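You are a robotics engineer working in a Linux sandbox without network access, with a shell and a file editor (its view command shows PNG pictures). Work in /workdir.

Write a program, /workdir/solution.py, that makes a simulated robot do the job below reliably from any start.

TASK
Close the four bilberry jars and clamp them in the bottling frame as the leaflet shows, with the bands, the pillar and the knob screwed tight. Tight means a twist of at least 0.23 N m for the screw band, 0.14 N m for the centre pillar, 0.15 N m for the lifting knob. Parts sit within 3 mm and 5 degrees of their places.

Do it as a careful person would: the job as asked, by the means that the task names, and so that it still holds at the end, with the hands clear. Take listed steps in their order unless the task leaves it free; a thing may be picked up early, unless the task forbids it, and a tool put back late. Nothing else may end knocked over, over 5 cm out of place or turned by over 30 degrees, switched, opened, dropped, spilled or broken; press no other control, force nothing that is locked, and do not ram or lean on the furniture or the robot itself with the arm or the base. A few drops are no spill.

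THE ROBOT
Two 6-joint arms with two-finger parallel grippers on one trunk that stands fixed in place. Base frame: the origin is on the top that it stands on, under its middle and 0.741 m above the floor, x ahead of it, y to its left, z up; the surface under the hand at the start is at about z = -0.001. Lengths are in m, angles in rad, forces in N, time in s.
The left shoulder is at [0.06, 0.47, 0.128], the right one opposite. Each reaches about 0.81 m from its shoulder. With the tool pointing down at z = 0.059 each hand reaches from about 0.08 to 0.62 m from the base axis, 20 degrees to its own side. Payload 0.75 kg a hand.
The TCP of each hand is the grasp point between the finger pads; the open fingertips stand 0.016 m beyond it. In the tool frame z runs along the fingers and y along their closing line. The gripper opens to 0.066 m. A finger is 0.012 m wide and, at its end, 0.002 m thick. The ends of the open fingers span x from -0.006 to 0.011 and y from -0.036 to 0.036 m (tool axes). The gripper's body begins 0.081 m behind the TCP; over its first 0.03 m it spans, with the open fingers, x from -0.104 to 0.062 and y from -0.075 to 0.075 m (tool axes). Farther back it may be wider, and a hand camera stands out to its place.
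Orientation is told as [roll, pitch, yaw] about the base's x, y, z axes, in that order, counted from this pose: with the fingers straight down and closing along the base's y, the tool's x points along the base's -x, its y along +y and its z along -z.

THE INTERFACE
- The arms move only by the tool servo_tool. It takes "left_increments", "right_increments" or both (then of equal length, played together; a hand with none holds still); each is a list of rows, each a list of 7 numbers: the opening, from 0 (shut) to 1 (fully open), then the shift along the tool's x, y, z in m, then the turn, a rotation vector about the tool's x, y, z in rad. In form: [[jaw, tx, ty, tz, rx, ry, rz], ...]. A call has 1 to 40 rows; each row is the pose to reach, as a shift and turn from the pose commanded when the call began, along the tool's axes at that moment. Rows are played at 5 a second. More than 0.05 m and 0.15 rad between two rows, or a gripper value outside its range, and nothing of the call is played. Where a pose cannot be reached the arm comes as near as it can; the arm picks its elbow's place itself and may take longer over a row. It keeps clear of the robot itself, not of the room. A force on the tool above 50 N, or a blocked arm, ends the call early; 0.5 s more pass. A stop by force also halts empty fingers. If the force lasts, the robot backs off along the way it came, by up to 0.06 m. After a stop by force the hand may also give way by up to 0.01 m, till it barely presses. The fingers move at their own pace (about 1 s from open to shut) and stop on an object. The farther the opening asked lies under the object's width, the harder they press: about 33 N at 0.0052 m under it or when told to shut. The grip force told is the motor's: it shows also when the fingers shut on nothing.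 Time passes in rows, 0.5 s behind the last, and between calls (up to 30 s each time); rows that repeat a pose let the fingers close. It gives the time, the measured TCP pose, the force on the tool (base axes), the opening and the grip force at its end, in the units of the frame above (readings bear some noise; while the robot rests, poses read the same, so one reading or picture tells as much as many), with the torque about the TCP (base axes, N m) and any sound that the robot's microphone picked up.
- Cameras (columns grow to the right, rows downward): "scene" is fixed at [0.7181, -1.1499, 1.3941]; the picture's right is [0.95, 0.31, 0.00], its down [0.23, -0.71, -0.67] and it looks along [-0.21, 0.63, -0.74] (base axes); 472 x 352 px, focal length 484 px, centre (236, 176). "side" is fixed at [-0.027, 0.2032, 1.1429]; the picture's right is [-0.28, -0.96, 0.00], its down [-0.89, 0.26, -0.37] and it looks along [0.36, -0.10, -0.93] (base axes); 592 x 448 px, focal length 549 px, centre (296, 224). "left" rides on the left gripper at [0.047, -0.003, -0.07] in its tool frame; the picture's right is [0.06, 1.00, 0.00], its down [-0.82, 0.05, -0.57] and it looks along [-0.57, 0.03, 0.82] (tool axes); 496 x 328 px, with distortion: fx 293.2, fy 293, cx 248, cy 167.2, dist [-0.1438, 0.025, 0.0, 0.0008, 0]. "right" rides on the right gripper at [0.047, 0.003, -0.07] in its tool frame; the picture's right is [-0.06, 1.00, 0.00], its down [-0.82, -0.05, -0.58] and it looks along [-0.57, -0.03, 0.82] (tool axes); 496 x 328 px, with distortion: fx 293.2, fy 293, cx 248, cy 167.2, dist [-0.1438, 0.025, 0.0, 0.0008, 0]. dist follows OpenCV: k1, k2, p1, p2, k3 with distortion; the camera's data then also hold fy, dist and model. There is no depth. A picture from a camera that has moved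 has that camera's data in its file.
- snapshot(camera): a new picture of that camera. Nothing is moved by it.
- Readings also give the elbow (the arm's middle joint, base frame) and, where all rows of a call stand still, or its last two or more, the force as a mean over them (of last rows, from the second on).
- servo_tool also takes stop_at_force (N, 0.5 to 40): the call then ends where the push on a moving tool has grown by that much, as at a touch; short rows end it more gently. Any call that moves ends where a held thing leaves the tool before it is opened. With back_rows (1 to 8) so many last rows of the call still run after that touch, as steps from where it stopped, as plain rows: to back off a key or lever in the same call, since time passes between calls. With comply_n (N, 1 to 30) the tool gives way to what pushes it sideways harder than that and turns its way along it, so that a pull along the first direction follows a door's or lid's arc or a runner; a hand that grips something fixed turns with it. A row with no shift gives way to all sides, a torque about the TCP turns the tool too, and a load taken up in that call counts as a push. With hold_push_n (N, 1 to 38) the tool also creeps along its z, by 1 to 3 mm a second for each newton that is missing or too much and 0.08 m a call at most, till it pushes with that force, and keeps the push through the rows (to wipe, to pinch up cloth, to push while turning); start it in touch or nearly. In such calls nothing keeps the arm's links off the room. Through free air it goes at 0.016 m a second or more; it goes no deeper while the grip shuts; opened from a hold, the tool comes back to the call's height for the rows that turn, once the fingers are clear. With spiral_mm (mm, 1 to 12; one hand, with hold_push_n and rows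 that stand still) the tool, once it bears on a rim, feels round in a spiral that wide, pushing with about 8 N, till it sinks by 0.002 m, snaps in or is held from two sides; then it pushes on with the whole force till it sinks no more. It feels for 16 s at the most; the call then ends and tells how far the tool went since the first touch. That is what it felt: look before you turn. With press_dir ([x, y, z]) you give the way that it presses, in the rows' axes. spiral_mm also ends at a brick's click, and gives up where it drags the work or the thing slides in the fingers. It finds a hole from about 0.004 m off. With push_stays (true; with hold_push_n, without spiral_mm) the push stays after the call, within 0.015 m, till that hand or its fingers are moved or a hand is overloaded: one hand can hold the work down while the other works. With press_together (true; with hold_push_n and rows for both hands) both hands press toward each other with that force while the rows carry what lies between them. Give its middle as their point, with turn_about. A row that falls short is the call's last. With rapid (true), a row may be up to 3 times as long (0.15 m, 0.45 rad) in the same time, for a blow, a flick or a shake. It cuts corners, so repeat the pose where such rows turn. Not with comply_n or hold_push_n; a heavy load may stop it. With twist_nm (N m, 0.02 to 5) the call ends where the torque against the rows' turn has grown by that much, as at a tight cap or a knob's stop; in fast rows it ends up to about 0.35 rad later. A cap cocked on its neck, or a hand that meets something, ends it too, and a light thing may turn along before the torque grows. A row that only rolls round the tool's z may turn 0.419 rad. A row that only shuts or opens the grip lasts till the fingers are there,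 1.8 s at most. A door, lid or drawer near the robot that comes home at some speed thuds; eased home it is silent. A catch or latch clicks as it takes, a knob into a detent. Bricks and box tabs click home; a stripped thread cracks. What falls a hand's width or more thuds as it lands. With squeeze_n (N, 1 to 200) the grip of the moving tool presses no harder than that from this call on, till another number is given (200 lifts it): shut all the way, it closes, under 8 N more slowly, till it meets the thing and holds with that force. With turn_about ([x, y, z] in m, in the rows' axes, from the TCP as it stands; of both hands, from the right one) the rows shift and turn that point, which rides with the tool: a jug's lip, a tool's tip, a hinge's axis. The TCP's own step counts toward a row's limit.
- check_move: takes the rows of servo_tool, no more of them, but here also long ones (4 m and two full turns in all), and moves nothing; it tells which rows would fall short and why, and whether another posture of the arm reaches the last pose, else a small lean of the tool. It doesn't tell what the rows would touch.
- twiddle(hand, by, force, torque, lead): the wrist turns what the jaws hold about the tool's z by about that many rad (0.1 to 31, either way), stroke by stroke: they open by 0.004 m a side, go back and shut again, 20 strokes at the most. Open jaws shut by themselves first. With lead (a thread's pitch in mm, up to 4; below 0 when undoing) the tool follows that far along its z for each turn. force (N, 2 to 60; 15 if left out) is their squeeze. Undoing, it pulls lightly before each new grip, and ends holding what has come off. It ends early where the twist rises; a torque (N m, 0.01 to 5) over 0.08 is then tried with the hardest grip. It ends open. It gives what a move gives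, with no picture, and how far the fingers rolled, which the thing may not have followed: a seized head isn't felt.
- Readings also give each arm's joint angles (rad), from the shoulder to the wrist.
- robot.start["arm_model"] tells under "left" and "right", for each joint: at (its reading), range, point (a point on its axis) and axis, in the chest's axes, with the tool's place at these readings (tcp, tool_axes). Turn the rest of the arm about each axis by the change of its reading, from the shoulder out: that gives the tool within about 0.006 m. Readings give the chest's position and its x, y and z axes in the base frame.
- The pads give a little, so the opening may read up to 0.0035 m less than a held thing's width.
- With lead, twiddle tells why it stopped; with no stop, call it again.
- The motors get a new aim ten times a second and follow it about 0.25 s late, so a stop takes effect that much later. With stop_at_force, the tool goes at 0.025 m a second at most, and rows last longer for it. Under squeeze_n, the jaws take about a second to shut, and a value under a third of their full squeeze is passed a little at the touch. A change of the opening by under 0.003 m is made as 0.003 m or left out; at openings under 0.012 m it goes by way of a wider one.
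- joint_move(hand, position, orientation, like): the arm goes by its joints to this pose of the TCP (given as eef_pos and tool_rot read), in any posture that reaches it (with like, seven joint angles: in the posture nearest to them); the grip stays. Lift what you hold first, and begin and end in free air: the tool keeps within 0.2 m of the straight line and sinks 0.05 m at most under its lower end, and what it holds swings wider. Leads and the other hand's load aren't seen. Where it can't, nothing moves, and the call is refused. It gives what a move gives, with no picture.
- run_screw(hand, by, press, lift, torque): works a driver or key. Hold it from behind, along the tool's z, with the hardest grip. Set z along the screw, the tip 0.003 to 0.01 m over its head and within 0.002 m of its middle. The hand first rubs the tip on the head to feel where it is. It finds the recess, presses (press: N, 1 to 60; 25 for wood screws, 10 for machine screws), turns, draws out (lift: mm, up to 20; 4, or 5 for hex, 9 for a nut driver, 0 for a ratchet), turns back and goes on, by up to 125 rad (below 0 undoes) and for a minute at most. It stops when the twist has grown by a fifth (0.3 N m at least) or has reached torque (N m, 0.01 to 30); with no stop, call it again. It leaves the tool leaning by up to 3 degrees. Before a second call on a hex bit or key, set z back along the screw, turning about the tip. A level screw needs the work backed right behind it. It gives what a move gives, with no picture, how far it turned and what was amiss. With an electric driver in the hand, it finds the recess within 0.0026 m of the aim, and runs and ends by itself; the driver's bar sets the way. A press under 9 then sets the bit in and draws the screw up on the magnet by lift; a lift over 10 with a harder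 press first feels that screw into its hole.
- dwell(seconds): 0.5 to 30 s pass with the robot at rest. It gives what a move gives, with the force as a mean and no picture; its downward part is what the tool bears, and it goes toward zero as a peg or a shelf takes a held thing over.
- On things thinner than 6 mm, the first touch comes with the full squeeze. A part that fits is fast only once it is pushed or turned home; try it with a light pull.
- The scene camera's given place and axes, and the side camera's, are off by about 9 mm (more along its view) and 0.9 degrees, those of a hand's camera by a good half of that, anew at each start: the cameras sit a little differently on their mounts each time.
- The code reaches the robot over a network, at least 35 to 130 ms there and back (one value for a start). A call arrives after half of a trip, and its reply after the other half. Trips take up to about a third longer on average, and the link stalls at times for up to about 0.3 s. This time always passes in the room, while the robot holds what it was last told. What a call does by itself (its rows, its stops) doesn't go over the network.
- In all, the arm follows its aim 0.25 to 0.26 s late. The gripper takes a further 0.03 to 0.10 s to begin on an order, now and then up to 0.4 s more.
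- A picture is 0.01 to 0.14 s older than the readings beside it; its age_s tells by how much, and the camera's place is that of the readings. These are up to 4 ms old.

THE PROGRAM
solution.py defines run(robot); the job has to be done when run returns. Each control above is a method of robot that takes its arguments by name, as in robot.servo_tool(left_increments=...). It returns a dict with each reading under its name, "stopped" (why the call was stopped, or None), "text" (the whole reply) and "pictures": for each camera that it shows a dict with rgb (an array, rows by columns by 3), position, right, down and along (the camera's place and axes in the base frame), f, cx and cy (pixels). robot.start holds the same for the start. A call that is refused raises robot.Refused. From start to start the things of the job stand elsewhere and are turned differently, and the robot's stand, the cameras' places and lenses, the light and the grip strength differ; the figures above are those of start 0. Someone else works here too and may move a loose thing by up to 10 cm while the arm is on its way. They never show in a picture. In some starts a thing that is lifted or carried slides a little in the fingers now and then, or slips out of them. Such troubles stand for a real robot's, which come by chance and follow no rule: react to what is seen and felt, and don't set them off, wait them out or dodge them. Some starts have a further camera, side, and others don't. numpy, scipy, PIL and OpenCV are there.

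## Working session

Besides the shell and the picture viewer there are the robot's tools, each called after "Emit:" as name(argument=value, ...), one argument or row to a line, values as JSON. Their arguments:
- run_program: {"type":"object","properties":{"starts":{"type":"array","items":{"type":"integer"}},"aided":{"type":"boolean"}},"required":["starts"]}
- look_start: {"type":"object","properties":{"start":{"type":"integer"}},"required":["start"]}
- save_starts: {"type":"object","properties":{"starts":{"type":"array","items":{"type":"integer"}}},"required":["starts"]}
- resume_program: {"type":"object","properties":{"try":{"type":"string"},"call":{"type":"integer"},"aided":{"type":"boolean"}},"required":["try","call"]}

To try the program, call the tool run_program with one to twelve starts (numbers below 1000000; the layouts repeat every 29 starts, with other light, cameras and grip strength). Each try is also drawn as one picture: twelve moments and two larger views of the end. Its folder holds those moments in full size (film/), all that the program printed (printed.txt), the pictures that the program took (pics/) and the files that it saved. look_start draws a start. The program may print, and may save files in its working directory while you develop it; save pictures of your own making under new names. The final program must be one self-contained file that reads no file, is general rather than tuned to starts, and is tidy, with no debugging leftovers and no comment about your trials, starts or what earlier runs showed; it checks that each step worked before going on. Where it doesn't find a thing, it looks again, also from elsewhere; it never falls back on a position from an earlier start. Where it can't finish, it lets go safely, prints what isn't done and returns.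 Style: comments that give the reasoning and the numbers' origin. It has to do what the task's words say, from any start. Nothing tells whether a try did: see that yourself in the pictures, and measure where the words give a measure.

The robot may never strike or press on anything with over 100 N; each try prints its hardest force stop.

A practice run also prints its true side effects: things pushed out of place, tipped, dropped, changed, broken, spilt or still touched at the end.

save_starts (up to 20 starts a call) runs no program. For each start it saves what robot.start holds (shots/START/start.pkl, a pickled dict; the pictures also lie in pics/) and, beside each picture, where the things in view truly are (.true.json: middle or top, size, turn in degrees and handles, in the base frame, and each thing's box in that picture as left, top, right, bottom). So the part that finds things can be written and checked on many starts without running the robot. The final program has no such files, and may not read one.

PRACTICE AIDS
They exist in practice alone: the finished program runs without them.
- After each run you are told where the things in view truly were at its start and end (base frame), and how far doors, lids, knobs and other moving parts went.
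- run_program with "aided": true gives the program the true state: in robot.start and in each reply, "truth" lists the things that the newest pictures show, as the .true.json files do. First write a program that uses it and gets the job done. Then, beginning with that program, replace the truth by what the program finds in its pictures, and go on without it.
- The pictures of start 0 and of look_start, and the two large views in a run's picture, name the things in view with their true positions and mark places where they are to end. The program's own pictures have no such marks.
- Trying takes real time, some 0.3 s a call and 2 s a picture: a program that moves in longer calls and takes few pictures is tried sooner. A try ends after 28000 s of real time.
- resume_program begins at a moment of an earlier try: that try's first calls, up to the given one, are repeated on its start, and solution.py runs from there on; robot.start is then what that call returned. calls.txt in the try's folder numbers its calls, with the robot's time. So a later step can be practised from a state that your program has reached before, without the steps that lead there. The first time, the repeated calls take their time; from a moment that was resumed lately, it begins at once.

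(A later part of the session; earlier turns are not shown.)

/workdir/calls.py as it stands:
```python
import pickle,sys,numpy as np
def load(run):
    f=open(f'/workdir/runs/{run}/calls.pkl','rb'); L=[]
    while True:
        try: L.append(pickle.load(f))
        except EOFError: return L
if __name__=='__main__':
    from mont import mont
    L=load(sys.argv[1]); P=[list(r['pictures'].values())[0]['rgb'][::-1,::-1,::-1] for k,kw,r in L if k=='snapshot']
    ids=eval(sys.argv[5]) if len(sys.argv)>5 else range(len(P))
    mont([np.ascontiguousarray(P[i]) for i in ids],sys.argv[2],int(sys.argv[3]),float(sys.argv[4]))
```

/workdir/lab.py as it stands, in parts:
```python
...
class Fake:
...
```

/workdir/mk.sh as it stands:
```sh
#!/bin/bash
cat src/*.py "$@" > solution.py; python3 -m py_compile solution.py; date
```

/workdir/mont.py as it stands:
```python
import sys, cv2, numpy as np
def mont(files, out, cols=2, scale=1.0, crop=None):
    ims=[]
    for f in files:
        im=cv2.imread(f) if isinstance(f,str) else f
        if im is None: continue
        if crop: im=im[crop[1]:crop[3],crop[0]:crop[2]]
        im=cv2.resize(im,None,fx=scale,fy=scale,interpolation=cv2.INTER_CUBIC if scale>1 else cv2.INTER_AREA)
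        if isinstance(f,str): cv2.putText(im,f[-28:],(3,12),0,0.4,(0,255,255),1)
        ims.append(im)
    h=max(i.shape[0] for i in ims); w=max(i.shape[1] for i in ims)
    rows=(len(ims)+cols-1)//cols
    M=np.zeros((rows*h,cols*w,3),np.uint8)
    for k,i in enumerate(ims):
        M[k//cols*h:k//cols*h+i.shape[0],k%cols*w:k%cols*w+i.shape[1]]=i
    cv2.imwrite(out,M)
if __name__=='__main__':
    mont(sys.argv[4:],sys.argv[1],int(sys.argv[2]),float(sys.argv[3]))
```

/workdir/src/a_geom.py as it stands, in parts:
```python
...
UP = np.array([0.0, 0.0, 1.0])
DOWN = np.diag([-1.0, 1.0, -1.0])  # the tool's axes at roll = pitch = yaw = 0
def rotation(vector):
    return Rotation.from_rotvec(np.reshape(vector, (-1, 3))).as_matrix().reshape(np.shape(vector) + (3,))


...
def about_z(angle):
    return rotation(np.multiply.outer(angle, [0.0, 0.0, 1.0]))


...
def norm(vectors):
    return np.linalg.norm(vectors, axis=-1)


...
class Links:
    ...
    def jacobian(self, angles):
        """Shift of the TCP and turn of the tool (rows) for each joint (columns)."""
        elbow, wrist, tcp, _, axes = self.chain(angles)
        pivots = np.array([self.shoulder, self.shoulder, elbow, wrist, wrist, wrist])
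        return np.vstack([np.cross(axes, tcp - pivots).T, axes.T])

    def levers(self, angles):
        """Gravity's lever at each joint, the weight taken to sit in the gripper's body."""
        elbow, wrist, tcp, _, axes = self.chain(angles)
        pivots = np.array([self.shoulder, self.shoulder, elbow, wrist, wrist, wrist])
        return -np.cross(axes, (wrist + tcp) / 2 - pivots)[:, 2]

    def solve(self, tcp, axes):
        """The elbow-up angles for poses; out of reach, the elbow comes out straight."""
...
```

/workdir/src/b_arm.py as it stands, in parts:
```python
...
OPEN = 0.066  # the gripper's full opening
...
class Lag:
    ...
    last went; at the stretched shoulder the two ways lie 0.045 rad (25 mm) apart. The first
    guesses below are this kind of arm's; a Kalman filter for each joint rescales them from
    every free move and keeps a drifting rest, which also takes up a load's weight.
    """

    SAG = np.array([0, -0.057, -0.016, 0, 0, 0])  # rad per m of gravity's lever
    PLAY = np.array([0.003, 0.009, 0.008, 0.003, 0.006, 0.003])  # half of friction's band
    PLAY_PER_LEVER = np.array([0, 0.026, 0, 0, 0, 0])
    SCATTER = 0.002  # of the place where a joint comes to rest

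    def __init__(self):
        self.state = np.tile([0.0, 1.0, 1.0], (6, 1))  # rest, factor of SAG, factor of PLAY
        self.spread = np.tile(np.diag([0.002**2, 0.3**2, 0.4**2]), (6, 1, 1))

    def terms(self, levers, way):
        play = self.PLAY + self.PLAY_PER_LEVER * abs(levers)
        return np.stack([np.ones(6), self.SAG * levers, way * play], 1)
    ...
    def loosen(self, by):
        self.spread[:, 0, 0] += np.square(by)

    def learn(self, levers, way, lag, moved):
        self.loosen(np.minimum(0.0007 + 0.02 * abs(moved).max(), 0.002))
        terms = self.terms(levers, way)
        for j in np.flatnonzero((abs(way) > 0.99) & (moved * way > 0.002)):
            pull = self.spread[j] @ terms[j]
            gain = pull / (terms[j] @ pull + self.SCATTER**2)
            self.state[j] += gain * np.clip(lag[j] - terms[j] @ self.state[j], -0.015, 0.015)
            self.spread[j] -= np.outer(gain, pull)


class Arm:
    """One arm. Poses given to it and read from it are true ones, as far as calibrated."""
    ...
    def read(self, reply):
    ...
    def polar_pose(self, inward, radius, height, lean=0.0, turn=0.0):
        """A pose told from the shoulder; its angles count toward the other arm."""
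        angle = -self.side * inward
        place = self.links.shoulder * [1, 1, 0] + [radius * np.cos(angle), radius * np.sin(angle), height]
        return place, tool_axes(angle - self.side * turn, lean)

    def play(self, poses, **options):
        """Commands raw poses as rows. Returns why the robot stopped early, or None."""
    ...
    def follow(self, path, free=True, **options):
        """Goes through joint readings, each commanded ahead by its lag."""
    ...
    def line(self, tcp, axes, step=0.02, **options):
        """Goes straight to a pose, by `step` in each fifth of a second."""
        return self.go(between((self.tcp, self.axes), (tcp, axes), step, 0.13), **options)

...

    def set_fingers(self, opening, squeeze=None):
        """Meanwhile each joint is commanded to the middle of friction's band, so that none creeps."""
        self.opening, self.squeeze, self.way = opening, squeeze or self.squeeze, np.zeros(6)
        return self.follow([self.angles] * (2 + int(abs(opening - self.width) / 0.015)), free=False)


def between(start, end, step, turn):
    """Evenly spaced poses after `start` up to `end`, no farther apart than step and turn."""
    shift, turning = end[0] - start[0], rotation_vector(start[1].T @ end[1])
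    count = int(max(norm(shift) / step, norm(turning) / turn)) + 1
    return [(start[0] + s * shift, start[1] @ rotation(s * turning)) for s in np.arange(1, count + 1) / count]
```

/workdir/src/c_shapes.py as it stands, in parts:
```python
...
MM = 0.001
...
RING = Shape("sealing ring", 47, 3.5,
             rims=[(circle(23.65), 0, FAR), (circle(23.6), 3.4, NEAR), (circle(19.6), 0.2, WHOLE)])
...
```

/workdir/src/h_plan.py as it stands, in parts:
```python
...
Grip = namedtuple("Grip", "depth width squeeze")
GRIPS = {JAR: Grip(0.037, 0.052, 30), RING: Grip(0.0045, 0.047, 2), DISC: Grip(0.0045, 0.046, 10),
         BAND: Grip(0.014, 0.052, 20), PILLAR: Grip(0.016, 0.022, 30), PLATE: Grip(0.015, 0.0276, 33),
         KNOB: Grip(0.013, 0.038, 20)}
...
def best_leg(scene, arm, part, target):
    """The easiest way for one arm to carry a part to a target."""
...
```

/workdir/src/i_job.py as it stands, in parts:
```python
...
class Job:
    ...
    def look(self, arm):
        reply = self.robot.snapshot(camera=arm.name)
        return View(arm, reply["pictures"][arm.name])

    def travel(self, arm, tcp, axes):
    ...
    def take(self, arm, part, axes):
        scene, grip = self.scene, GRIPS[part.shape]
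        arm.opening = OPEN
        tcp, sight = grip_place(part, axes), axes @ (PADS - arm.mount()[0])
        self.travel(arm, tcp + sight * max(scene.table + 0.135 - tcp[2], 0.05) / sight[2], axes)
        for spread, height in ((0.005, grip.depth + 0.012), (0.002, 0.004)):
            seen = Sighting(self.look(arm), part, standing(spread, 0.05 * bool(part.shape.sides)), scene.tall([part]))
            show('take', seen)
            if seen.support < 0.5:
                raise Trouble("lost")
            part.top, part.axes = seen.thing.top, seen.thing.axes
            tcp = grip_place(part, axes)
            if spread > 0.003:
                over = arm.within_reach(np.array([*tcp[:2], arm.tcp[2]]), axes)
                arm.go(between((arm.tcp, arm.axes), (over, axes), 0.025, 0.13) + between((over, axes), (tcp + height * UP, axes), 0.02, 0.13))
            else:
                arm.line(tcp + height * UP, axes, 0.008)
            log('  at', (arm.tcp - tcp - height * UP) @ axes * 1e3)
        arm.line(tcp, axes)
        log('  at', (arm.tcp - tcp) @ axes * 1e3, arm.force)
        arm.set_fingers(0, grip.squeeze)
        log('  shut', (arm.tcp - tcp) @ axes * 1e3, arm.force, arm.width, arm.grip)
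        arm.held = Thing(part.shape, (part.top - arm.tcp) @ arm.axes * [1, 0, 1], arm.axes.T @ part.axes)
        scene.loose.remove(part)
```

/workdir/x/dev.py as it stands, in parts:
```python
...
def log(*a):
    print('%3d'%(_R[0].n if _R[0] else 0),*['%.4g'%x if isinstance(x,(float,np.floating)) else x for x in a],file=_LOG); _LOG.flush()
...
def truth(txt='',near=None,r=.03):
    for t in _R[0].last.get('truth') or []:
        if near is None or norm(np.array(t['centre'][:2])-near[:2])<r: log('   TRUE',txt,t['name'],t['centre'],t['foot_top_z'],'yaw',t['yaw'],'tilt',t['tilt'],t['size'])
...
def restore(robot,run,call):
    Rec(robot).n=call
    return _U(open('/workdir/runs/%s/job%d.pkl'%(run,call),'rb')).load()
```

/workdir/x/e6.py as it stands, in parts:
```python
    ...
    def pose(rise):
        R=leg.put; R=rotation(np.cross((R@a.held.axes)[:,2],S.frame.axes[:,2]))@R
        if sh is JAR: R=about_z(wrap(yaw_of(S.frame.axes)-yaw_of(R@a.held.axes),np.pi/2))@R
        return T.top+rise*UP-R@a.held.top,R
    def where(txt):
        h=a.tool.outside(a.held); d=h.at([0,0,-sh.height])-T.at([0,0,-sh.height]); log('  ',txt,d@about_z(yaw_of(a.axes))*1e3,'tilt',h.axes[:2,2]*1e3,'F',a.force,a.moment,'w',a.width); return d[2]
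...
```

View /workdir/tmp/a.png

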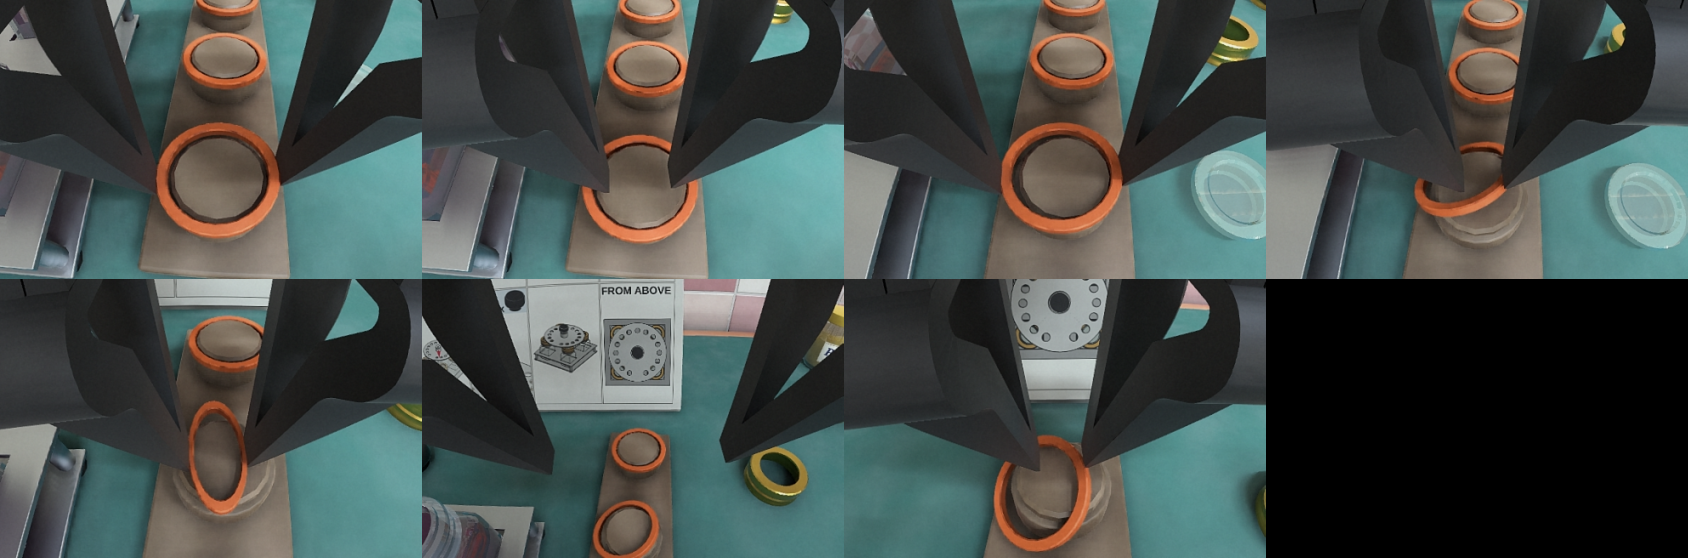

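```bash
cd /workdir
cat > x/r.py <<'E'
def run(robot):
    job=restore(robot,'011_start0',111); S=job.scene; a=job.arms[1]
    def cq(): return a.links.solve(*a.command)
    def rq(): return a.links.solve(*a.read_pose)
    for r in (.42,.55):
        P=a.polar_pose(.5,r,.10); job.travel(a,*P); q0=rq(); c0=cq(); p0=a.tcp
        def rep(t): log('%-7s'%t,'dc',np.round((cq()-c0)*1e3,1),'dq',np.round((rq()-q0)*1e3,1),'dp',np.round((a.tcp-p0)@P[1]*1e3,1))
        log('lag',(c0-q0)*1e3,q0)
        for k in range(2): a.play([a.command]*2); rep('still')
        for o in (.045,.066,.045): a.opening=o; a.play([a.command]*2); rep('jaw')
        for k in range(4): a.play([(a.command[0]-.00002*UP,a.command[1])]); rep('.02')
        for k in range(6): a.play([(a.command[0]-.0005*UP,a.command[1])]); rep('.5')
        for j in (0,3,4):
          for sg in (1,-1):
            for k in range(5 if r<.5 else 0): a.play([a.links.pose(cq()+sg*.003*np.eye(6)[j])]); rep('j%d'%j)
E
./mk.sh x/dev.py x/e6.py x/r.py
```

```text
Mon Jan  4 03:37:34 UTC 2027
```

Emit:
resume_program(
  try="011_start0",
  call=111,
  aided=true,
)

```text
start 0: the program ran to its end; ended at 258 s after 63 calls; force stops 0; side effects: none; picture: runs/014_start0/film.png
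truly, at the start (base frame, m): bottling frame middle [0.336, 0.044, 0.022], turned -77.0 degrees; bilberry jar middle [0.097, 0.101, 0.039], turned -65.0 degrees; sealing ring middle [0.311, -0.131, 0.025], turned -82.0 degrees; glass disc middle [0.398, -0.201, 0.005], turned -79.0 degrees; bilberry jar middle [0.37, 0.318, 0.039], turned 172.0 degrees; sealing ring middle [0.384, -0.12, 0.025], turned -82.0 degrees; glass disc middle [0.136, -0.07, 0.005], turned -42.0 degrees; bilberry jar middle [0.463, 0.28, 0.039], turned -136.0 degrees; sealing ring middle [0.458, -0.109, 0.025], turned -82.0 degrees; glass disc middle [0.35, -0.382, 0.005], turned -72.0 degrees; bilberry jar middle [0.172, 0.299, 0.039], turned -47.0 degrees; sealing ring middle [0.531, -0.099, 0.025], turned -82.0 degrees; glass disc middle [0.551, -0.341, 0.005], turned -145.0 degrees; keeper plate middle [0.283, 0.486, 0.01], turned 81.0 degrees; screw band middle [0.438, -0.327, 0.009], turned 119.0 degrees; screw band middle [0.172, -0.173, 0.009], turned -28.0 degrees
truly, at the end (base frame, m): bottling frame middle [0.336, 0.041, 0.022], turned -77.0 degrees; bilberry jar middle [0.378, 0.108, 0.046], turned -167.0 degrees; sealing ring middle [0.311, -0.131, 0.025], turned -82.0 degrees; glass disc middle [0.398, -0.201, 0.005], turned -79.0 degrees; bilberry jar middle [0.294, -0.027, 0.046], turned 103.0 degrees; sealing ring middle [0.384, -0.12, 0.025], turned -82.0 degrees; glass disc middle [0.136, -0.07, 0.005], turned -42.0 degrees; bilberry jar middle [0.269, 0.083, 0.046], turned 103.0 degrees; sealing ring middle [0.458, -0.109, 0.025], turned -82.0 degrees; glass disc middle [0.35, -0.382, 0.005], turned -72.0 degrees; bilberry jar middle [0.404, -0.001, 0.046],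 turned -76.0 degrees; sealing ring middle [0.531, -0.099, 0.025], turned -82.0 degrees; glass disc middle [0.551, -0.341, 0.005], turned -145.0 degrees; keeper plate middle [0.283, 0.486, 0.01], turned 81.0 degrees; screw band middle [0.438, -0.327, 0.009], turned 119.0 degrees; screw band middle [0.172, -0.173, 0.009], turned -28.0 degrees
```

```bash
cd /workdir && d=$(ls -d runs/* | tail -1); echo $d; cat $d/log.txt | tr -s ' ' | cut -c5-150
```

```text
runs/014_start0
lag [-3.83 -1.43 -1.39 0.01 -1.66 -4.2 ] [ 0.53 0.46 1.47 -0.05 1.2 -0.01]
still dc [0. 0. 0. 0. 0. 0.] dq [-0.2 0.1 0.6 -0. -0.7 -0.2] dp [ 0. -0.1 0.2]
still dc [0. 0. 0. 0. 0. 0.] dq [-0.2 0.1 0.6 -0. -0.7 -0.2] dp [ 0. -0.1 0.2]
jaw dc [0. 0. 0. 0. 0. 0.] dq [-0.1 3.4 1.1 -1.2 -1.4 1.4] dp [ 0.2 -0.3 1.7]
jaw dc [0. 0. 0. 0. 0. 0.] dq [-0.6 3.3 1.2 -1.2 -1.5 0.9] dp [ 0.2 -0.5 1.7]
jaw dc [0. 0. 0. 0. 0. 0.] dq [ 0. 3.9 0.3 -3.4 -0.3 0.2] dp [ 0.1 -0.6 1.7]
.02 dc [ 0. 0. 0. -0. -0.1 0. ] dq [ 0. 3.9 0.3 -3.4 -0.3 0.2] dp [ 0.1 -0.6 1.7]
.02 dc [ 0. 0. 0.1 -0. -0.1 0. ] dq [ 0. 3.9 0.3 -3.4 -0.3 0.2] dp [ 0.1 -0.6 1.7]
.02 dc [ 0. 0.1 0.1 -0. -0.2 0. ] dq [ 0. 3.9 0.3 -3.4 -0.3 0.2] dp [ 0.1 -0.6 1.7]
.02 dc [ 0. 0.1 0.1 -0. -0.2 0. ] dq [ 0. 3.9 0.3 -3.4 -0.3 0.2] dp [ 0.1 -0.6 1.7]
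.5 dc [ 0. 0.7 1.1 -0. -1.7 0.1] dq [-0.1 4.2 -0.1 -3.4 -0.2 0.1] dp [ 0. -0.7 1.7]
.5 dc [ 0. 1.2 2. -0.1 -3.2 0.2] dq [ 0.4 4.3 3.3 -3.4 -3.7 0.8] dp [ 0.4 -0.5 2.7]
.5 dc [ 0. 1.8 2.9 -0.1 -4.7 0.3] dq [ 0.2 4.2 3.5 -3.4 -3.7 0.6] dp [ 0.4 -0.6 2.7]
.5 dc [ 0. 2.4 3.9 -0.1 -6.2 0.3] dq [ 0.2 4.2 3.5 -3.4 -3.7 0.6] dp [ 0.4 -0.6 2.7]
.5 dc [ 0. 3. 4.8 -0.2 -7.7 0.4] dq [ 0.2 4.2 3.5 -3.4 -3.7 0.6] dp [ 0.4 -0.6 2.7]
.5 dc [ 0. 3.6 5.7 -0.2 -9.2 0.5] dq [ 0.2 7.2 2.8 -3.5 -6.2 0.8] dp [-0.1 -0.6 3.8]
j0 dc [ 3. 3.6 5.7 -0.2 -9.2 0.5] dq [ 0.3 7.7 2.5 -3.5 -5.3 0.9] dp [-0.1 -0.5 3.9]
j0 dc [ 6. 3.6 5.7 -0.2 -9.2 0.5] dq [ 1.1 7.5 4.1 0.8 -8.8 -3.8] dp [-0.2 0.6 4.3]
j0 dc [ 9. 3.6 5.7 -0.2 -9.2 0.5] dq [ 2.7 8.3 3.4 -0.2 -7.9 -4.9] dp [-0.3 1.1 4.4]
j0 dc [12. 3.6 5.7 -0.2 -9.2 0.5] dq [ 4.4 7.9 3.2 -0.2 -7.2 -3.2] dp [-0.2 1.8 4.2]
j0 dc [15. 3.6 5.7 -0.2 -9.2 0.5] dq [ 9.5 7.6 3.3 -2.4 -7.1 -1.3] dp [-0.1 3.5 4.1]
j0 dc [12. 3.6 5.7 -0.2 -9.2 0.5] dq [ 9.5 7. 4.2 -2.4 -8.4 -2.2] dp [-0.1 3.5 4.1]
j0 dc [ 9. 3.6 5.7 -0.2 -9.2 0.5] dq [ 9.1 7.1 4.1 -2.4 -8.4 -2.6] dp [-0.1 3.4 4.1]
j0 dc [ 6. 3.6 5.7 -0.2 -9.2 0.5] dq [ 8.1 7.2 3.3 -3.4 -7.7 -2.3] dp [-0.2 2.7 3.9]
j0 dc [ 3. 3.6 5.7 -0.2 -9.2 0.5] dq [ 6. 7.4 4.1 -3.5 -8.7 -2.3] dp [-0.2 1.9 4.2]
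j0 dc [-0. 3.6 5.7 -0.2 -9.2 0.5] dq [ 1. 7.1 5.2 -3.5 -9.6 -3.3] dp [-0.1 -0.3 4.4]
j3 dc [-0. 3.6 5.7 2.8 -9.2 0.5] dq [ -2.8 7.5 4.7 1.9 -10.4 -4. ] dp [-0.4 -0.8 4.5]
j3 dc [-0. 3.6 5.7 5.8 -9.2 0.5] dq [ -3.2 7.4 7.1 1.8 -10.6 -4.4] dp [ 0.3 -1. 5.1]
j3 dc [-0. 3.6 5.7 8.8 -9.2 0.5] dq [ -2.8 7.7 8.8 3.9 -11.4 -2.7] dp [ 0.6 -0.5 5.7]
j3 dc [-0. 3.6 5.7 11.8 -9.2 0.5] dq [ -2.8 7.7 8.7 7.2 -11.3 -4. ] dp [0.6 0.1 5.6]
j3 dc [-0. 3.6 5.7 14.8 -9.2 0.5] dq [ -2.9 8.1 7.9 12.5 -10.8 -6. ] dp [0.5 1.1 5.6]
j3 dc [-0. 3.6 5.7 11.8 -9.2 0.5] dq [ -2.7 8.2 7.7 12.5 -10.8 -5.8] dp [0.5 1.2 5.6]
j3 dc [-0. 3.6 5.7 8.8 -9.2 0.5] dq [ -3.2 8.2 7.8 12.6 -10.8 -6.4] dp [0.5 1. 5.6]
j3 dc [-0. 3.6 5.7 5.8 -9.2 0.5] dq [ -5.4 7.3 8.3 12.6 -10.6 -8.6] dp [0.6 0.1 5.4]
j3 dc [-0. 3.6 5.7 2.8 -9.2 0.5] dq [-5.3 7.6 8.5 3.9 -9.2 -5.3] dp [ 1. -1.5 5.6]
j3 dc [-0. 3.6 5.7 -0.2 -9.2 0.5] dq [-5.5 7.4 8.7 3.9 -9.3 -5.5] dp [ 1. -1.6 5.6]
j4 dc [-0. 3.6 5.7 -0.2 -6.2 0.5] dq [-5.5 7.4 8.7 3.9 -9.3 -5.5] dp [ 1. -1.6 5.6]
j4 dc [-0. 3.6 5.7 -0.2 -3.2 0.5] dq [-5.5 7.4 8.7 3.9 -9.3 -5.5] dp [ 1. -1.6 5.6]
j4 dc [-0. 3.6 5.7 -0.2 -0.2 0.5] dq [-5. 7.8 8.6 2.7 -2.5 -5.9] dp [ 2.3 -1.6 5.6]
j4 dc [-0. 3.6 5.7 -0.2 2.8 0.5] dq [-4.5 7.8 8.6 1.6 -2.5 -4. ] dp [ 2.4 -1.6 5.7]
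j4 dc [-0. 3.6 5.7 -0.2 5.8 0.5] dq [-4.5 7.8 8.6 1.6 -2.5 -4. ] dp [ 2.4 -1.6 5.7]
j4 dc [-0. 3.6 5.7 -0.2 2.8 0.5] dq [-4.5 7.8 8.6 1.6 -2.5 -4. ] dp [ 2.4 -1.6 5.7]
j4 dc [-0. 3.6 5.7 -0.2 -0.2 0.5] dq [-4.3 8. 8.3 1.6 -2.4 -3.8] dp [ 2.3 -1.5 5.7]
j4 dc [-0. 3.6 5.7 -0.2 -3.2 0.5] dq [-4.3 8. 8.3 1.6 -2.4 -3.8] dp [ 2.3 -1.5 5.7]
j4 dc [-0. 3.6 5.7 -0.2 -6.2 0.5] dq [-4.5 8.8 6.2 -0.5 -4.2 -5.2] dp [ 1.3 -2. 5.4]
j4 dc [-0. 3.6 5.7 -0.2 -9.2 0.5] dq [-5. 8.8 6. 0.6 -4. -4. ] dp [ 1.3 -2. 5.4]
lag [ 1.95 -57.32 14.15 1.3 -11.17 0.16] [ 0.51 0.97 0.64 -0.05 1.54 -0.02]
still dc [0. 0. 0. 0. 0. 0.] dq [ 0. -0. -0.3 0. 0.3 -0. ] dp [-0. 0. -0.1]
still dc [0. 0. 0. 0. 0. 0.] dq [ 0. -0. -0.3 0. 0.3 -0. ] dp [-0. 0. -0.1]
jaw dc [0. 0. 0. 0. 0. 0.] dq [ 0. -0. -0.3 0. 0.3 -0. ] dp [-0. 0. -0.1]
jaw dc [0. 0. 0. 0. 0. 0.] dq [ 0.4 0.1 1.1 -0. -1.2 0.5] dp [-0. 0.2 0.4]
jaw dc [0. 0. 0. 0. 0. 0.] dq [ 0.1 -1.5 3.5 0. -3. 0.2] dp [0.1 0. 0.2]
.02 dc [ 0. -0. 0.1 -0. -0.1 0. ] dq [ 0.1 -1.5 3.5 0. -3. 0.2] dp [0.1 0. 0.2]
.02 dc [ 0. -0. 0.1 -0. -0.1 0. ] dq [ 0.1 -1.5 3.5 0. -3. 0.2] dp [0.1 0. 0.2]
.02 dc [ 0. -0. 0.2 -0. -0.2 0. ] dq [ 0.1 -1.5 3.5 0. -3. 0.2] dp [0.1 0. 0.2]
.02 dc [ 0. -0. 0.3 -0. -0.3 0. ] dq [ 0.1 -1.5 3.5 0. -3. 0.2] dp [0.1 0. 0.2]
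.5 dc [ 0. -0. 2. -0. -2. 0.1] dq [ 0.1 -1.5 3.5 0. -3. 0.2] dp [0.1 0. 0.2]
.5 dc [ 0. -0.1 3.7 -0. -3.6 0.2] dq [ 0.2 -6.4 14.9 -0. -8.4 -0.4] dp [1.2 0.1 0.9]
.5 dc [ 0. -0.1 5.4 -0. -5.3 0.3] dq [ 0.1 -7.2 16.5 -0. -9.4 -0.4] dp [1.3 0.1 1. ]
.5 dc [ 0. -0.1 7.1 -0. -7. 0.3] dq [ 0.1 -7.2 16.5 -0. -9.4 -0.4] dp [1.3 0.1 1. ]
.5 dc [ 0. -0.1 8.8 -0. -8.7 0.4] dq [ 0.1 -7.2 16.2 -0. -9.1 -0.4] dp [1.3 0.1 0.9]
.5 dc [ 0. -0.1 10.5 -0. -10.4 0.5] dq [ 0. -6.8 15.5 0.1 -11.7 -0.4] dp [0.7 0. 0.9]
```

```bash
cd /workdir
cat > /tmp/l.py <<'E'
exec(open('lab.py').read())
def track(run):
    L=load(run); rb=Fake(L[0][2]); A={n:Arm(rb,n) for n in('left','right')}; D=[]
    for i,(k,kw,r) in enumerate(L[1:],1):
        if k=='joint_move':
            a=A[kw['hand']]; a.command=(np.array(kw['position']),Rotation.from_euler('xyz',kw['orientation']).as_matrix()@DOWN); a.read(r); a.command_known=True
        if k=='servo_tool':
            n='left' if 'left_increments' in kw else 'right'; a=A[n]; rows=np.array(kw[n+'_increments']); p,R=a.command
            cs=np.array([a.links.solve(p+R@w[1:4],R@rotation(w[4:])) for w in rows]); q0=a.links.solve(*a.read_pose)
            a.command=(p+R@rows[-1,1:4],R@rotation(rows[-1,4:])); a.read(r); q=a.links.solve(*a.read_pose)
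            if r['stopped']: a.command=a.read_pose; a.command_known=False
            if a.command_known: D.append(dict(i=i,n=n,q=q,qa=a.angles,dq=q-q0,lag=cs[-1]-q,dc=cs[-1]-cs[max(len(cs)-4,0)],lev=a.links.levers(q),grip=a.grip,F=a.force,M=a.moment,rows=len(rows),J=a.links.jacobian(q)))
    return D
if __name__=='__main__':
  for run in ('010_start1','010_start5','011_start0','011_start1','011_start26'):
    D=[d for d in track(run) if d['n']=='left']; G=lambda k:np.array([d[k] for d in D])
    lag,dq,dc,lev,g=G('lag')*1e3,G('dq')*1e3,G('dc')*1e3,G('lev'),G('grip')>5; o=[]
    print(run,len(D),'q-qa sd',((G('q')-G('qa'))*1e3).std(0),((G('q')-G('qa'))*1e3).mean(0))
    for j in range(6):
        w=np.where(abs(dc[:,j])>25,np.sign(dc[:,j]),np.where((G('rows')<8)&(abs(dq[:,j])>4),np.sign(dq[:,j]),0)); m=(w!=0)&(G('F')[:,2]<6)
        X=np.column_stack([np.ones(len(w)),w]+([lev[:,j],w*abs(lev[:,j]),g*lev[:,j],g*w*abs(lev[:,j])] if j in(1,2) else []))[m]
        c=np.linalg.lstsq(X,lag[m,j],rcond=None)[0]; r=lag[m,j]-X@c; print('  j',j,m.sum(),c,'sd %.2f ac %.2f'%(r.std(),np.corrcoef(r[1:],r[:-1])[0,1]))
E
python3 /tmp/l.py
```

```text
010_start1 54 q-qa sd [0.8  0.65 0.91 0.84 1.01 1.24] [ 0.18 -0.08 -0.17 -0.11 -0.6  -0.63]
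  j 0 19 [-1.19  4.81] sd 4.01 ac -0.29
  j 1 35 [ 11.23   5.64 -80.95  30.39 -10.1   10.1 ] sd 3.76 ac 0.21
  j 2 39 [ -2.84 -20.31   1.1   84.89 -16.32  17.21] sd 5.86 ac 0.44
  j 3 10 [ 0.1  -0.66] sd 1.39 ac 0.29
  j 4 39 [-0.02  3.61] sd 4.16 ac 0.03
  j 5 22 [-0.26  3.25] sd 4.95 ac 0.15
010_start5 51 q-qa sd [0.73 0.86 0.92 0.81 1.25 0.97] [ 0.19  0.08  0.16  0.2  -0.87 -0.46]
  j 0 17 [-0.83  2.31] sd 1.98 ac -0.16
  j 1 38 [  1.22  -4.8  -50.72  57.6  -11.47   5.09] sd 2.33 ac 0.02
  j 2 38 [ 12.72  -6.24 -62.38  44.84  -8.42   8.69] sd 2.20 ac -0.01
  j 3 11 [ 0.93 -0.28] sd 1.57 ac -0.45
  j 4 39 [-0.23  4.5 ] sd 2.68 ac -0.09
  j 5 23 [-0.11  1.36] sd 3.68 ac -0.10
011_start0 58 q-qa sd [0.75 0.89 1.38 0.94 1.2  0.84] [-0.01 -0.04  0.38 -0.06 -0.81 -0.78]
  j 0 18 [3.17 1.91] sd 5.24 ac -0.05
  j 1 30 [  7.33  -0.9  -68.03  37.61  12.18  -8.43] sd 5.87 ac 0.13
  j 2 33 [  4.81 -20.8  -31.59  85.89  -3.07  -3.07] sd 5.63 ac -0.06
  j 3 14 [ 0.79 -0.71] sd 2.68 ac -0.66
  j 4 36 [-0.94  1.32] sd 5.25 ac 0.02
  j 5 23 [2.48 2.84] sd 6.90 ac 0.01
011_start1 56 q-qa sd [0.85 0.8  0.93 0.96 1.22 1.08] [ 0.23 -0.27 -0.24  0.03 -0.34 -0.54]
  j 0 20 [-0.68  3.41] sd 3.66 ac -0.13
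  j 1 40 [  4.2    1.34 -60.4   39.91  -4.04  -4.04] sd 6.90 ac 0.17
  j 2 39 [-19.84  11.91  50.46 -22.46   0.73   0.73] sd 6.64 ac 0.30
  j 3 14 [ 2.05 -0.31] sd 2.63 ac -0.11
  j 4 37 [-0.03  3.22] sd 4.41 ac 0.14
  j 5 22 [-0.63  1.76] sd 4.00 ac -0.15
011_start26 60 q-qa sd [0.71 1.01 1.5  0.96 1.26 1.11] [-0.25 -0.17  0.97 -0.08 -1.43 -1.12]
  j 0 15 [-0.95  3.42] sd 3.57 ac 0.05
  j 1 35 [  3.58   5.37 -53.01  23.07  -3.64  -9.4 ] sd 3.79 ac 0.18
  j 2 38 [  75.22  -88.9  -283.13  338.03  -11.26  -11.26] sd 6.71 ac 0.15
  j 3 19 [0.33 1.02] sd 2.17 ac -0.01
  j 4 42 [1.11 3.81] sd 5.36 ac 0.18
  j 5 31 [-0.41  2.82] sd 4.76 ac 0.02
```

```bash
cd /workdir && cat > /tmp/l2.py <<'E'
__name__='x'; exec(open('/tmp/l.py').read().replace("rows=len(rows),","rows=len(rows),size=norm(rows[-1,1:4]),turn=norm(rows[-1,4:]),last=norm(rows[-1,1:4]-rows[max(len(rows)-3,0),1:4]),mv=R@rows[-1,1:4],"))
O=[]
for run in ('010_start1','010_start5','010_start2','011_start0','011_start1','011_start26'):
    D=[d for d in track(run) if d['n']=='left']
    for d in D:
        # radial/vertical residual, on vertical moves with all three pitch joints moving one way
        w=np.sign(d['dq']) if d['rows']<12 else np.sign(d['dc'])
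        ok=(abs(d['dq'] if d['rows']<12 else d['dc'])[[1,2,4]]>(.002 if d['rows']<12 else .02)).all() and d['F'][2]<6
        if not ok: continue
        l=d['lev']; e=np.zeros(6); e[1]=-.057*l[1]+w[1]*(.003+.035*l[1])+.003-.008*l[1]*(d['grip']>5); e[2]=-.016*l[2]+w[2]*.007-.008*l[2]*(d['grip']>5); e[4]=w[4]*.004
        r=(d['lag']-e)*[0,1,1,0,1,0]; c=d['J']@r; Rz=about_z(d['q'][0]); O.append([d['size'],*(c[:3]@Rz)[[0,2]],(c[3:]@Rz)[1],d['mv'][2],int(run.split('t')[-1])*1e-3])
O=np.array(O)*1e3
for lo,hi in((0,4),(4,8),(8,14),(14,22),(22,40),(40,80),(80,200),(200,900)):
    m=(O[:,0]>=lo)&(O[:,0]<hi); print(lo,hi,m.sum(),'mean',O[m,1:4].mean(0),'sd',O[m,1:4].std(0))
for s in (0,1,2,5,26):
    for m in ((O[:,5].round()==s)&(O[:,0]<22),(O[:,5].round()==s)&(O[:,0]>40)): print(s,m.sum(),O[m,1:4].std(0),end='   ')
    print()
E
python3 /tmp/l2.py
```

```text
0 4 10 mean [ 0.45 -0.53  1.97] sd [0.72 2.47 3.86]
4 8 22 mean [ 0.23 -0.23 -0.54] sd [0.75 2.87 4.37]
8 14 29 mean [ 0.53  1.   -3.  ] sd [0.51 1.26 4.62]
14 22 25 mean [ 0.43  0.72 -2.17] sd [0.47 2.31 5.11]
22 40 5 mean [-2.1  -2.32  7.  ] sd [2.   1.63 6.08]
40 80 58 mean [-0.78 -2.17  6.15] sd [ 2.11  4.72 11.21]
80 200 31 mean [0.38 0.42 0.39] sd [1.29 1.82 6.94]
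200 900 38 mean [ 0.37  0.37 -0.59] sd [1.35 2.22 3.43]
0 9 [0.5  3.97 5.54]   0 28 [1.6  3.45 8.68]   
1 32 [0.67 1.43 4.87]   1 44 [2.23 3.58 8.54]   
2 14 [0.38 0.54 2.46]   2 15 [1.88 1.51 7.28]   
5 22 [0.34 0.45 2.13]   5 13 [ 0.98  4.28 12.35]   
26 9 [0.82 3.65 6.49]   26 27 [1.49 4.69 9.35]   
```

```bash
cd /workdir && cat > x/r.py <<'E'
def run(robot):
    job=restore(robot,'011_start0',111); S=job.scene; a=job.arms[1]
    def rq(): return a.links.solve(*a.read_pose)
    P=a.polar_pose(.5,.42,.12); job.travel(a,*P)
    for st,n in ((.04,12),(.09,12),(.19,12),(.39,12),(.9,12),(.19,1),(.9,1),(3,1)):
        o=[]
        for k in range(6):
            q=rq(); a.play([(a.command[0]+(-1)**k*st*MM*(i+1)*UP,a.command[1]) for i in range(n)]); o.append((rq()-q)[3]*1e3)
        log(st,n,np.round(o,1))
    for p,(dep,w) in zip(sorted([t for t in S.loose if t.shape is RING],key=lambda t:t.top[0]),[(.007,.0455),(.007,.044),(.007,.042),(.011,.044)]):
        GRIPS[RING]=Grip(dep,w,10); R=best_leg(S,a,p,p).take
        job.take(a,p,R); t0=a.tcp
        for h in (.008,.03):
            st=a.line(t0+h*UP,R,.003); log(h,(a.tcp-t0)*1e3,a.width,a.grip,a.force)
            v=job.look(a); truth('',p.top)
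        a.line(t0+.006*UP,R,.004); a.line(t0,R,.004); log((a.tcp-t0)*1e3)
        a.set_fingers(OPEN)
E
sed -i 's/arm.set_fingers(0, grip.squeeze)/arm.set_fingers(grip.width if part.shape is RING else 0, grip.squeeze)/' src/i_job.py
./mk.sh x/dev.py x/e6.py x/r.py
```

```text
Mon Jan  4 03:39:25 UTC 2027
```

Emit:
resume_program(
  try="011_start0",
  call=111,
  aided=true,
)

```text
start 0: the program ran to its end; ended at 378 s after 106 calls; force stops 0; side effects: none; picture: runs/015_start0/film.png
truly, at the start (base frame, m): bottling frame middle [0.336, 0.044, 0.022], turned -77.0 degrees; bilberry jar middle [0.097, 0.101, 0.039], turned -65.0 degrees; sealing ring middle [0.311, -0.131, 0.025], turned -82.0 degrees; glass disc middle [0.398, -0.201, 0.005], turned -79.0 degrees; bilberry jar middle [0.37, 0.318, 0.039], turned 172.0 degrees; sealing ring middle [0.384, -0.12, 0.025], turned -82.0 degrees; glass disc middle [0.136, -0.07, 0.005], turned -42.0 degrees; bilberry jar middle [0.463, 0.28, 0.039], turned -136.0 degrees; sealing ring middle [0.458, -0.109, 0.025], turned -82.0 degrees; glass disc middle [0.35, -0.382, 0.005], turned -72.0 degrees; bilberry jar middle [0.172, 0.299, 0.039], turned -47.0 degrees; sealing ring middle [0.531, -0.099, 0.025], turned -82.0 degrees; glass disc middle [0.551, -0.341, 0.005], turned -145.0 degrees; keeper plate middle [0.283, 0.486, 0.01], turned 81.0 degrees; screw band middle [0.438, -0.327, 0.009], turned 119.0 degrees; screw band middle [0.172, -0.173, 0.009], turned -28.0 degrees
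truly, at the end (base frame, m): bottling frame middle [0.336, 0.041, 0.022], turned -77.0 degrees; bilberry jar middle [0.378, 0.108, 0.046], turned -167.0 degrees; sealing ring middle [0.318, -0.123, 0.023], turned -85.0 degrees; glass disc middle [0.398, -0.201, 0.005], turned -79.0 degrees; bilberry jar middle [0.294, -0.027, 0.046], turned 103.0 degrees; sealing ring middle [0.39, -0.144, 0.017], turned -137.0 degrees; glass disc middle [0.136, -0.07, 0.005], turned -42.0 degrees; bilberry jar middle [0.269, 0.083, 0.046], turned 103.0 degrees; sealing ring middle [0.462, -0.115, 0.023], turned -74.0 degrees; glass disc middle [0.35, -0.382, 0.005], turned -72.0 degrees; bilberry jar middle [0.404, -0.001, 0.046], turned -76.0 degrees; sealing ring middle [0.537, -0.104, 0.023], turned -91.0 degrees; glass disc middle [0.551, -0.341, 0.005], turned -145.0 degrees; keeper plate middle [0.283, 0.486, 0.01], turned 81.0 degrees; screw band middle [0.438, -0.327, 0.009], turned 119.0 degrees; screw band middle [0.172, -0.173, 0.009], turned -28.0 degrees
```

```bash
cd /workdir && d=$(ls -d runs/* | tail -1); echo $d; grep -v "TRUE.*\(jar\|frame\|disc\|band\|plate\)\|SEE" $d/log.txt | cut -c1-110;  python3 calls.py ${d#runs/} tmp/a.png 4 .85 "[i for i in range(len(P)) if i%4>2]"
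```

```text
runs/015_start0
119 0.04 12 [ 1.   0.  -0.  -0.1 -0.  -0. ]
125 0.09 12 [ 0. -0.  0.  0. -0.  0.]
131 0.19 12 [ 0.   0.  -0.1  0.  -0.   0. ]
137 0.39 12 [ 0.9  0.   0.1 -2.   0.9  0.1]
143 0.9 12 [-0.1  0.2 -0.2  0.2 -1.3  1.2]
149 0.19 1 [-0.  0.  0.  0.  0.  0.]
155 0.9 1 [ 0.  0.  0.  0. -0. -0.]
161 3 1 [-0.   0.  -0.1  0.   0.   0. ]
164   at [-0.94 -1.75 -1.28]
166   at [-1.02 -0.72 -0.08]
167   at [-0.6  -0.67  0.85] [2.3 1.4 4.2]
168   shut [-1.07 -1.61  1.05] [-1.3 -1.7  0.1] 0.0469 1.4
169    [servo_tool] stopped in row 4 (right hand): the held thing left the tool; the commanded pose is now the
169 0.008 [0.35 0.43 6.8 ] 0.0462 3.6 [-0.4 -1.4 -0.4]
170    TRUE  sealing ring [0.312, -0.132, 0.027] [0.025, 0.03] yaw -82 tilt 1 [0.047, 0.047, 0.004]
171    [servo_tool] stopped in row 3 (right hand): the held thing left the tool; the commanded pose is now the
171 0.03 [ 2.87  4.35 21.68] 0.0452 0 [-0.6 -2.9  0.5]
172    TRUE  sealing ring [0.317, -0.126, 0.023] [0.003, 0.043] yaw -79 tilt 34 [0.047, 0.047, 0.004]
174 [0.87 1.59 4.59]
178   at [ 0.18 -0.19 -2.95]
180   at [-1.67  0.68 -1.81]
181   at [-1.52  0.4   0.09] [1.7 2.6 4. ]
182   shut [-0.3   0.46  0.52] [-0.9 -0.3 -1.7] 0.0482 0
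183    [servo_tool] stopped in row 4 (right hand): the held thing left the tool; the commanded pose is now the
183 0.008 [ 0.65 -0.48  6.48] 0.0459 7.9 [-2.9 -4.1  0.3]
184    TRUE  sealing ring [0.385, -0.121, 0.028] [0.025, 0.031] yaw -82 tilt 2 [0.047, 0.047, 0.004]
185    [servo_tool] stopped in row 4 (right hand): the held thing left the tool; the commanded pose is now the
185 0.03 [-0.04 -0.23 15.07] 0.0426 0 [-3.6 -4.8 -0.9]
186    TRUE  sealing ring [0.386, -0.12, 0.026] [0.021, 0.031] yaw -83 tilt 6 [0.047, 0.047, 0.004]
188 [ 0.86  0.04 10.27]
192   at [-1.1   0.04  2.52]
194   at [ 0.49 -0.23  2.92]
195   at [0.69 0.14 0.01] [-0.6  0.4  3.2]
196   shut [-1.06  0.77 -1.26] [ 0.4 -0.3 -0.6] 0.0469 1.3
197    [servo_tool] stopped in row 4 (right hand): the held thing left the tool; the commanded pose is now the
197 0.008 [ 0.92 -0.15  7.01] 0.0416 0.2 [2.1 2.2 1.7]
198    TRUE  sealing ring [0.458, -0.11, 0.028] [0.026, 0.031] yaw -81 tilt 0 [0.047, 0.047, 0.004]
199 0.03 [-0.    1.74 32.2 ] 0.0413 0.1 [ 4.5  3.6 -3.5]
200    TRUE  sealing ring [0.458, -0.109, 0.025] [0.023, 0.027] yaw -81 tilt 0 [0.047, 0.047, 0.004]
202 [-0.49 -0.14  8.21]
206   at [ 1.14 -0.63 -1.79]
208   at [ 2.77 -1.57  6.4 ]
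209   at [-2.43  1.32 -2.64] [-1.1 -2.4 -4.5]
210   shut [-3.79  1.68 -5.95] [-7.5 -5.5 -0.3] 0.0479 0
211 0.008 [ 1.38 -0.29  8.89] 0.0436 0.1 [-13.6 -13.7  -2. ]
212    TRUE  sealing ring [0.532, -0.096, 0.025] [0.023, 0.027] yaw -82 tilt 0 [0.047, 0.047, 0.004]
213 0.03 [ 0.72  0.17 24.57] 0.0436 0.1 [-1.7 -1.9 -5.2]
214    TRUE  sealing ring [0.532, -0.096, 0.025] [0.023, 0.027] yaw -82 tilt 0 [0.047, 0.047, 0.004]
216 [0.97 0.84 7.56]
```

View /workdir/tmp/a.png

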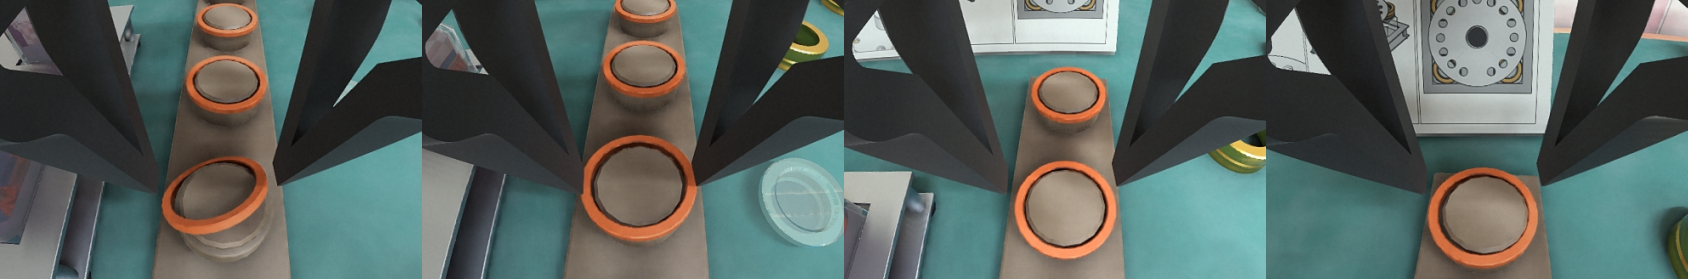

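```bash
cd /workdir && python3 - <<'E'
s=open('src/b_arm.py').read()
a=s.index("    def set_fingers"); b=s.index("def between")
s=s[:a]+'''    def relax(self):
        """Commands each joint to the middle of friction's band, where it neither pushes nor creeps."""
        self.way = np.zeros(6)
        self.follow([self.angles], free=False)

    def set_fingers(self, opening, squeeze=None):
        self.opening, self.squeeze = opening, squeeze or self.squeeze
        self.play([self.command] * 2)


'''+s[b:]
s=s.replace("SCATTER = 0.002","SCATTER = 0.004").replace("self.loosen(np.minimum(0.0007 + 0.02 * abs(moved).max(), 0.002))","self.loosen((self.SAG != 0) * min(0.0005 + 0.01 * abs(moved).max(), 0.002) + 0.0002)")
open('src/b_arm.py','w').write(s)
E
cat > x/r.py <<'E'
def run(robot):
    job=restore(robot,'011_start0',111); S=job.scene; a=job.arms[1]
    P=a.polar_pose(.5,.42,.14); job.travel(a,*P)
    for st,n in ((.19,10),(.05,20),(.1,10),(.39,5),(2,1)):
        o=[]
        for k in range(5):
            p=a.tcp; a.play([(a.command[0]-st*MM*(i+1)*UP,a.command[1]) for i in range(n)]); o.append(np.round((a.tcp-p)@P[1]*1e3,1))
        log(st,n,*o)
    for p,(dep,w) in zip(sorted([t for t in S.loose if t.shape is RING],key=lambda t:t.top[0]),[(.009,.0455),(.009,.044),(.009,.041),(.011,.043)]):
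        GRIPS[RING]=Grip(dep,w,200); R=best_leg(S,a,p,p).take
        job.take(a,p,R); t0=a.tcp
        for h in (.004,.008,.03):
            st=a.line(t0+h*UP,R,.002); log(h,(a.tcp-t0)*1e3,a.width,a.grip,a.force)
            v=job.look(a); truth('',p.top)
        a.line(t0+.008*UP,R,.004); a.line(t0,R,.004); log((a.tcp-t0)*1e3)
        a.set_fingers(OPEN)
E
./mk.sh x/dev.py x/e6.py x/r.py
```

```text
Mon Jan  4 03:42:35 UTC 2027
```

Emit:
resume_program(
  try="011_start0",
  call=111,
  aided=true,
)

```text
start 0: the program ran to its end; ended at 342 s after 91 calls; force stops 0; side effects: bottling pegs is still touched; picture: runs/016_start0/film.png
truly, at the start (base frame, m): bottling frame middle [0.336, 0.044, 0.022], turned -77.0 degrees; bilberry jar middle [0.097, 0.101, 0.039], turned -65.0 degrees; sealing ring middle [0.311, -0.131, 0.025], turned -82.0 degrees; glass disc middle [0.398, -0.201, 0.005], turned -79.0 degrees; bilberry jar middle [0.37, 0.318, 0.039], turned 172.0 degrees; sealing ring middle [0.384, -0.12, 0.025], turned -82.0 degrees; glass disc middle [0.136, -0.07, 0.005], turned -42.0 degrees; bilberry jar middle [0.463, 0.28, 0.039], turned -136.0 degrees; sealing ring middle [0.458, -0.109, 0.025], turned -82.0 degrees; glass disc middle [0.35, -0.382, 0.005], turned -72.0 degrees; bilberry jar middle [0.172, 0.299, 0.039], turned -47.0 degrees; sealing ring middle [0.531, -0.099, 0.025], turned -82.0 degrees; glass disc middle [0.551, -0.341, 0.005], turned -145.0 degrees; keeper plate middle [0.283, 0.486, 0.01], turned 81.0 degrees; screw band middle [0.438, -0.327, 0.009], turned 119.0 degrees; screw band middle [0.172, -0.173, 0.009], turned -28.0 degrees
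truly, at the end (base frame, m): bottling frame middle [0.336, 0.041, 0.022], turned -77.0 degrees; bilberry jar middle [0.378, 0.108, 0.046], turned -167.0 degrees; sealing ring middle [0.317, -0.12, 0.023], turned -99.0 degrees; glass disc middle [0.398, -0.201, 0.005], turned -79.0 degrees; bilberry jar middle [0.294, -0.027, 0.046], turned 103.0 degrees; sealing ring middle [0.384, -0.103, 0.023], turned -81.0 degrees; glass disc middle [0.136, -0.07, 0.005], turned -42.0 degrees; bilberry jar middle [0.269, 0.083, 0.046], turned 103.0 degrees; sealing ring middle [0.456, -0.1, 0.025], turned -89.0 degrees; glass disc middle [0.35, -0.382, 0.005], turned -72.0 degrees; bilberry jar middle [0.404, -0.001, 0.046], turned -76.0 degrees; sealing ring middle [0.53, -0.092, 0.025], turned -84.0 degrees; glass disc middle [0.551, -0.341, 0.005], turned -145.0 degrees; keeper plate middle [0.283, 0.486, 0.01], turned 81.0 degrees; screw band middle [0.438, -0.327, 0.009], turned 119.0 degrees; screw band middle [0.172, -0.173, 0.009], turned -28.0 degrees
```

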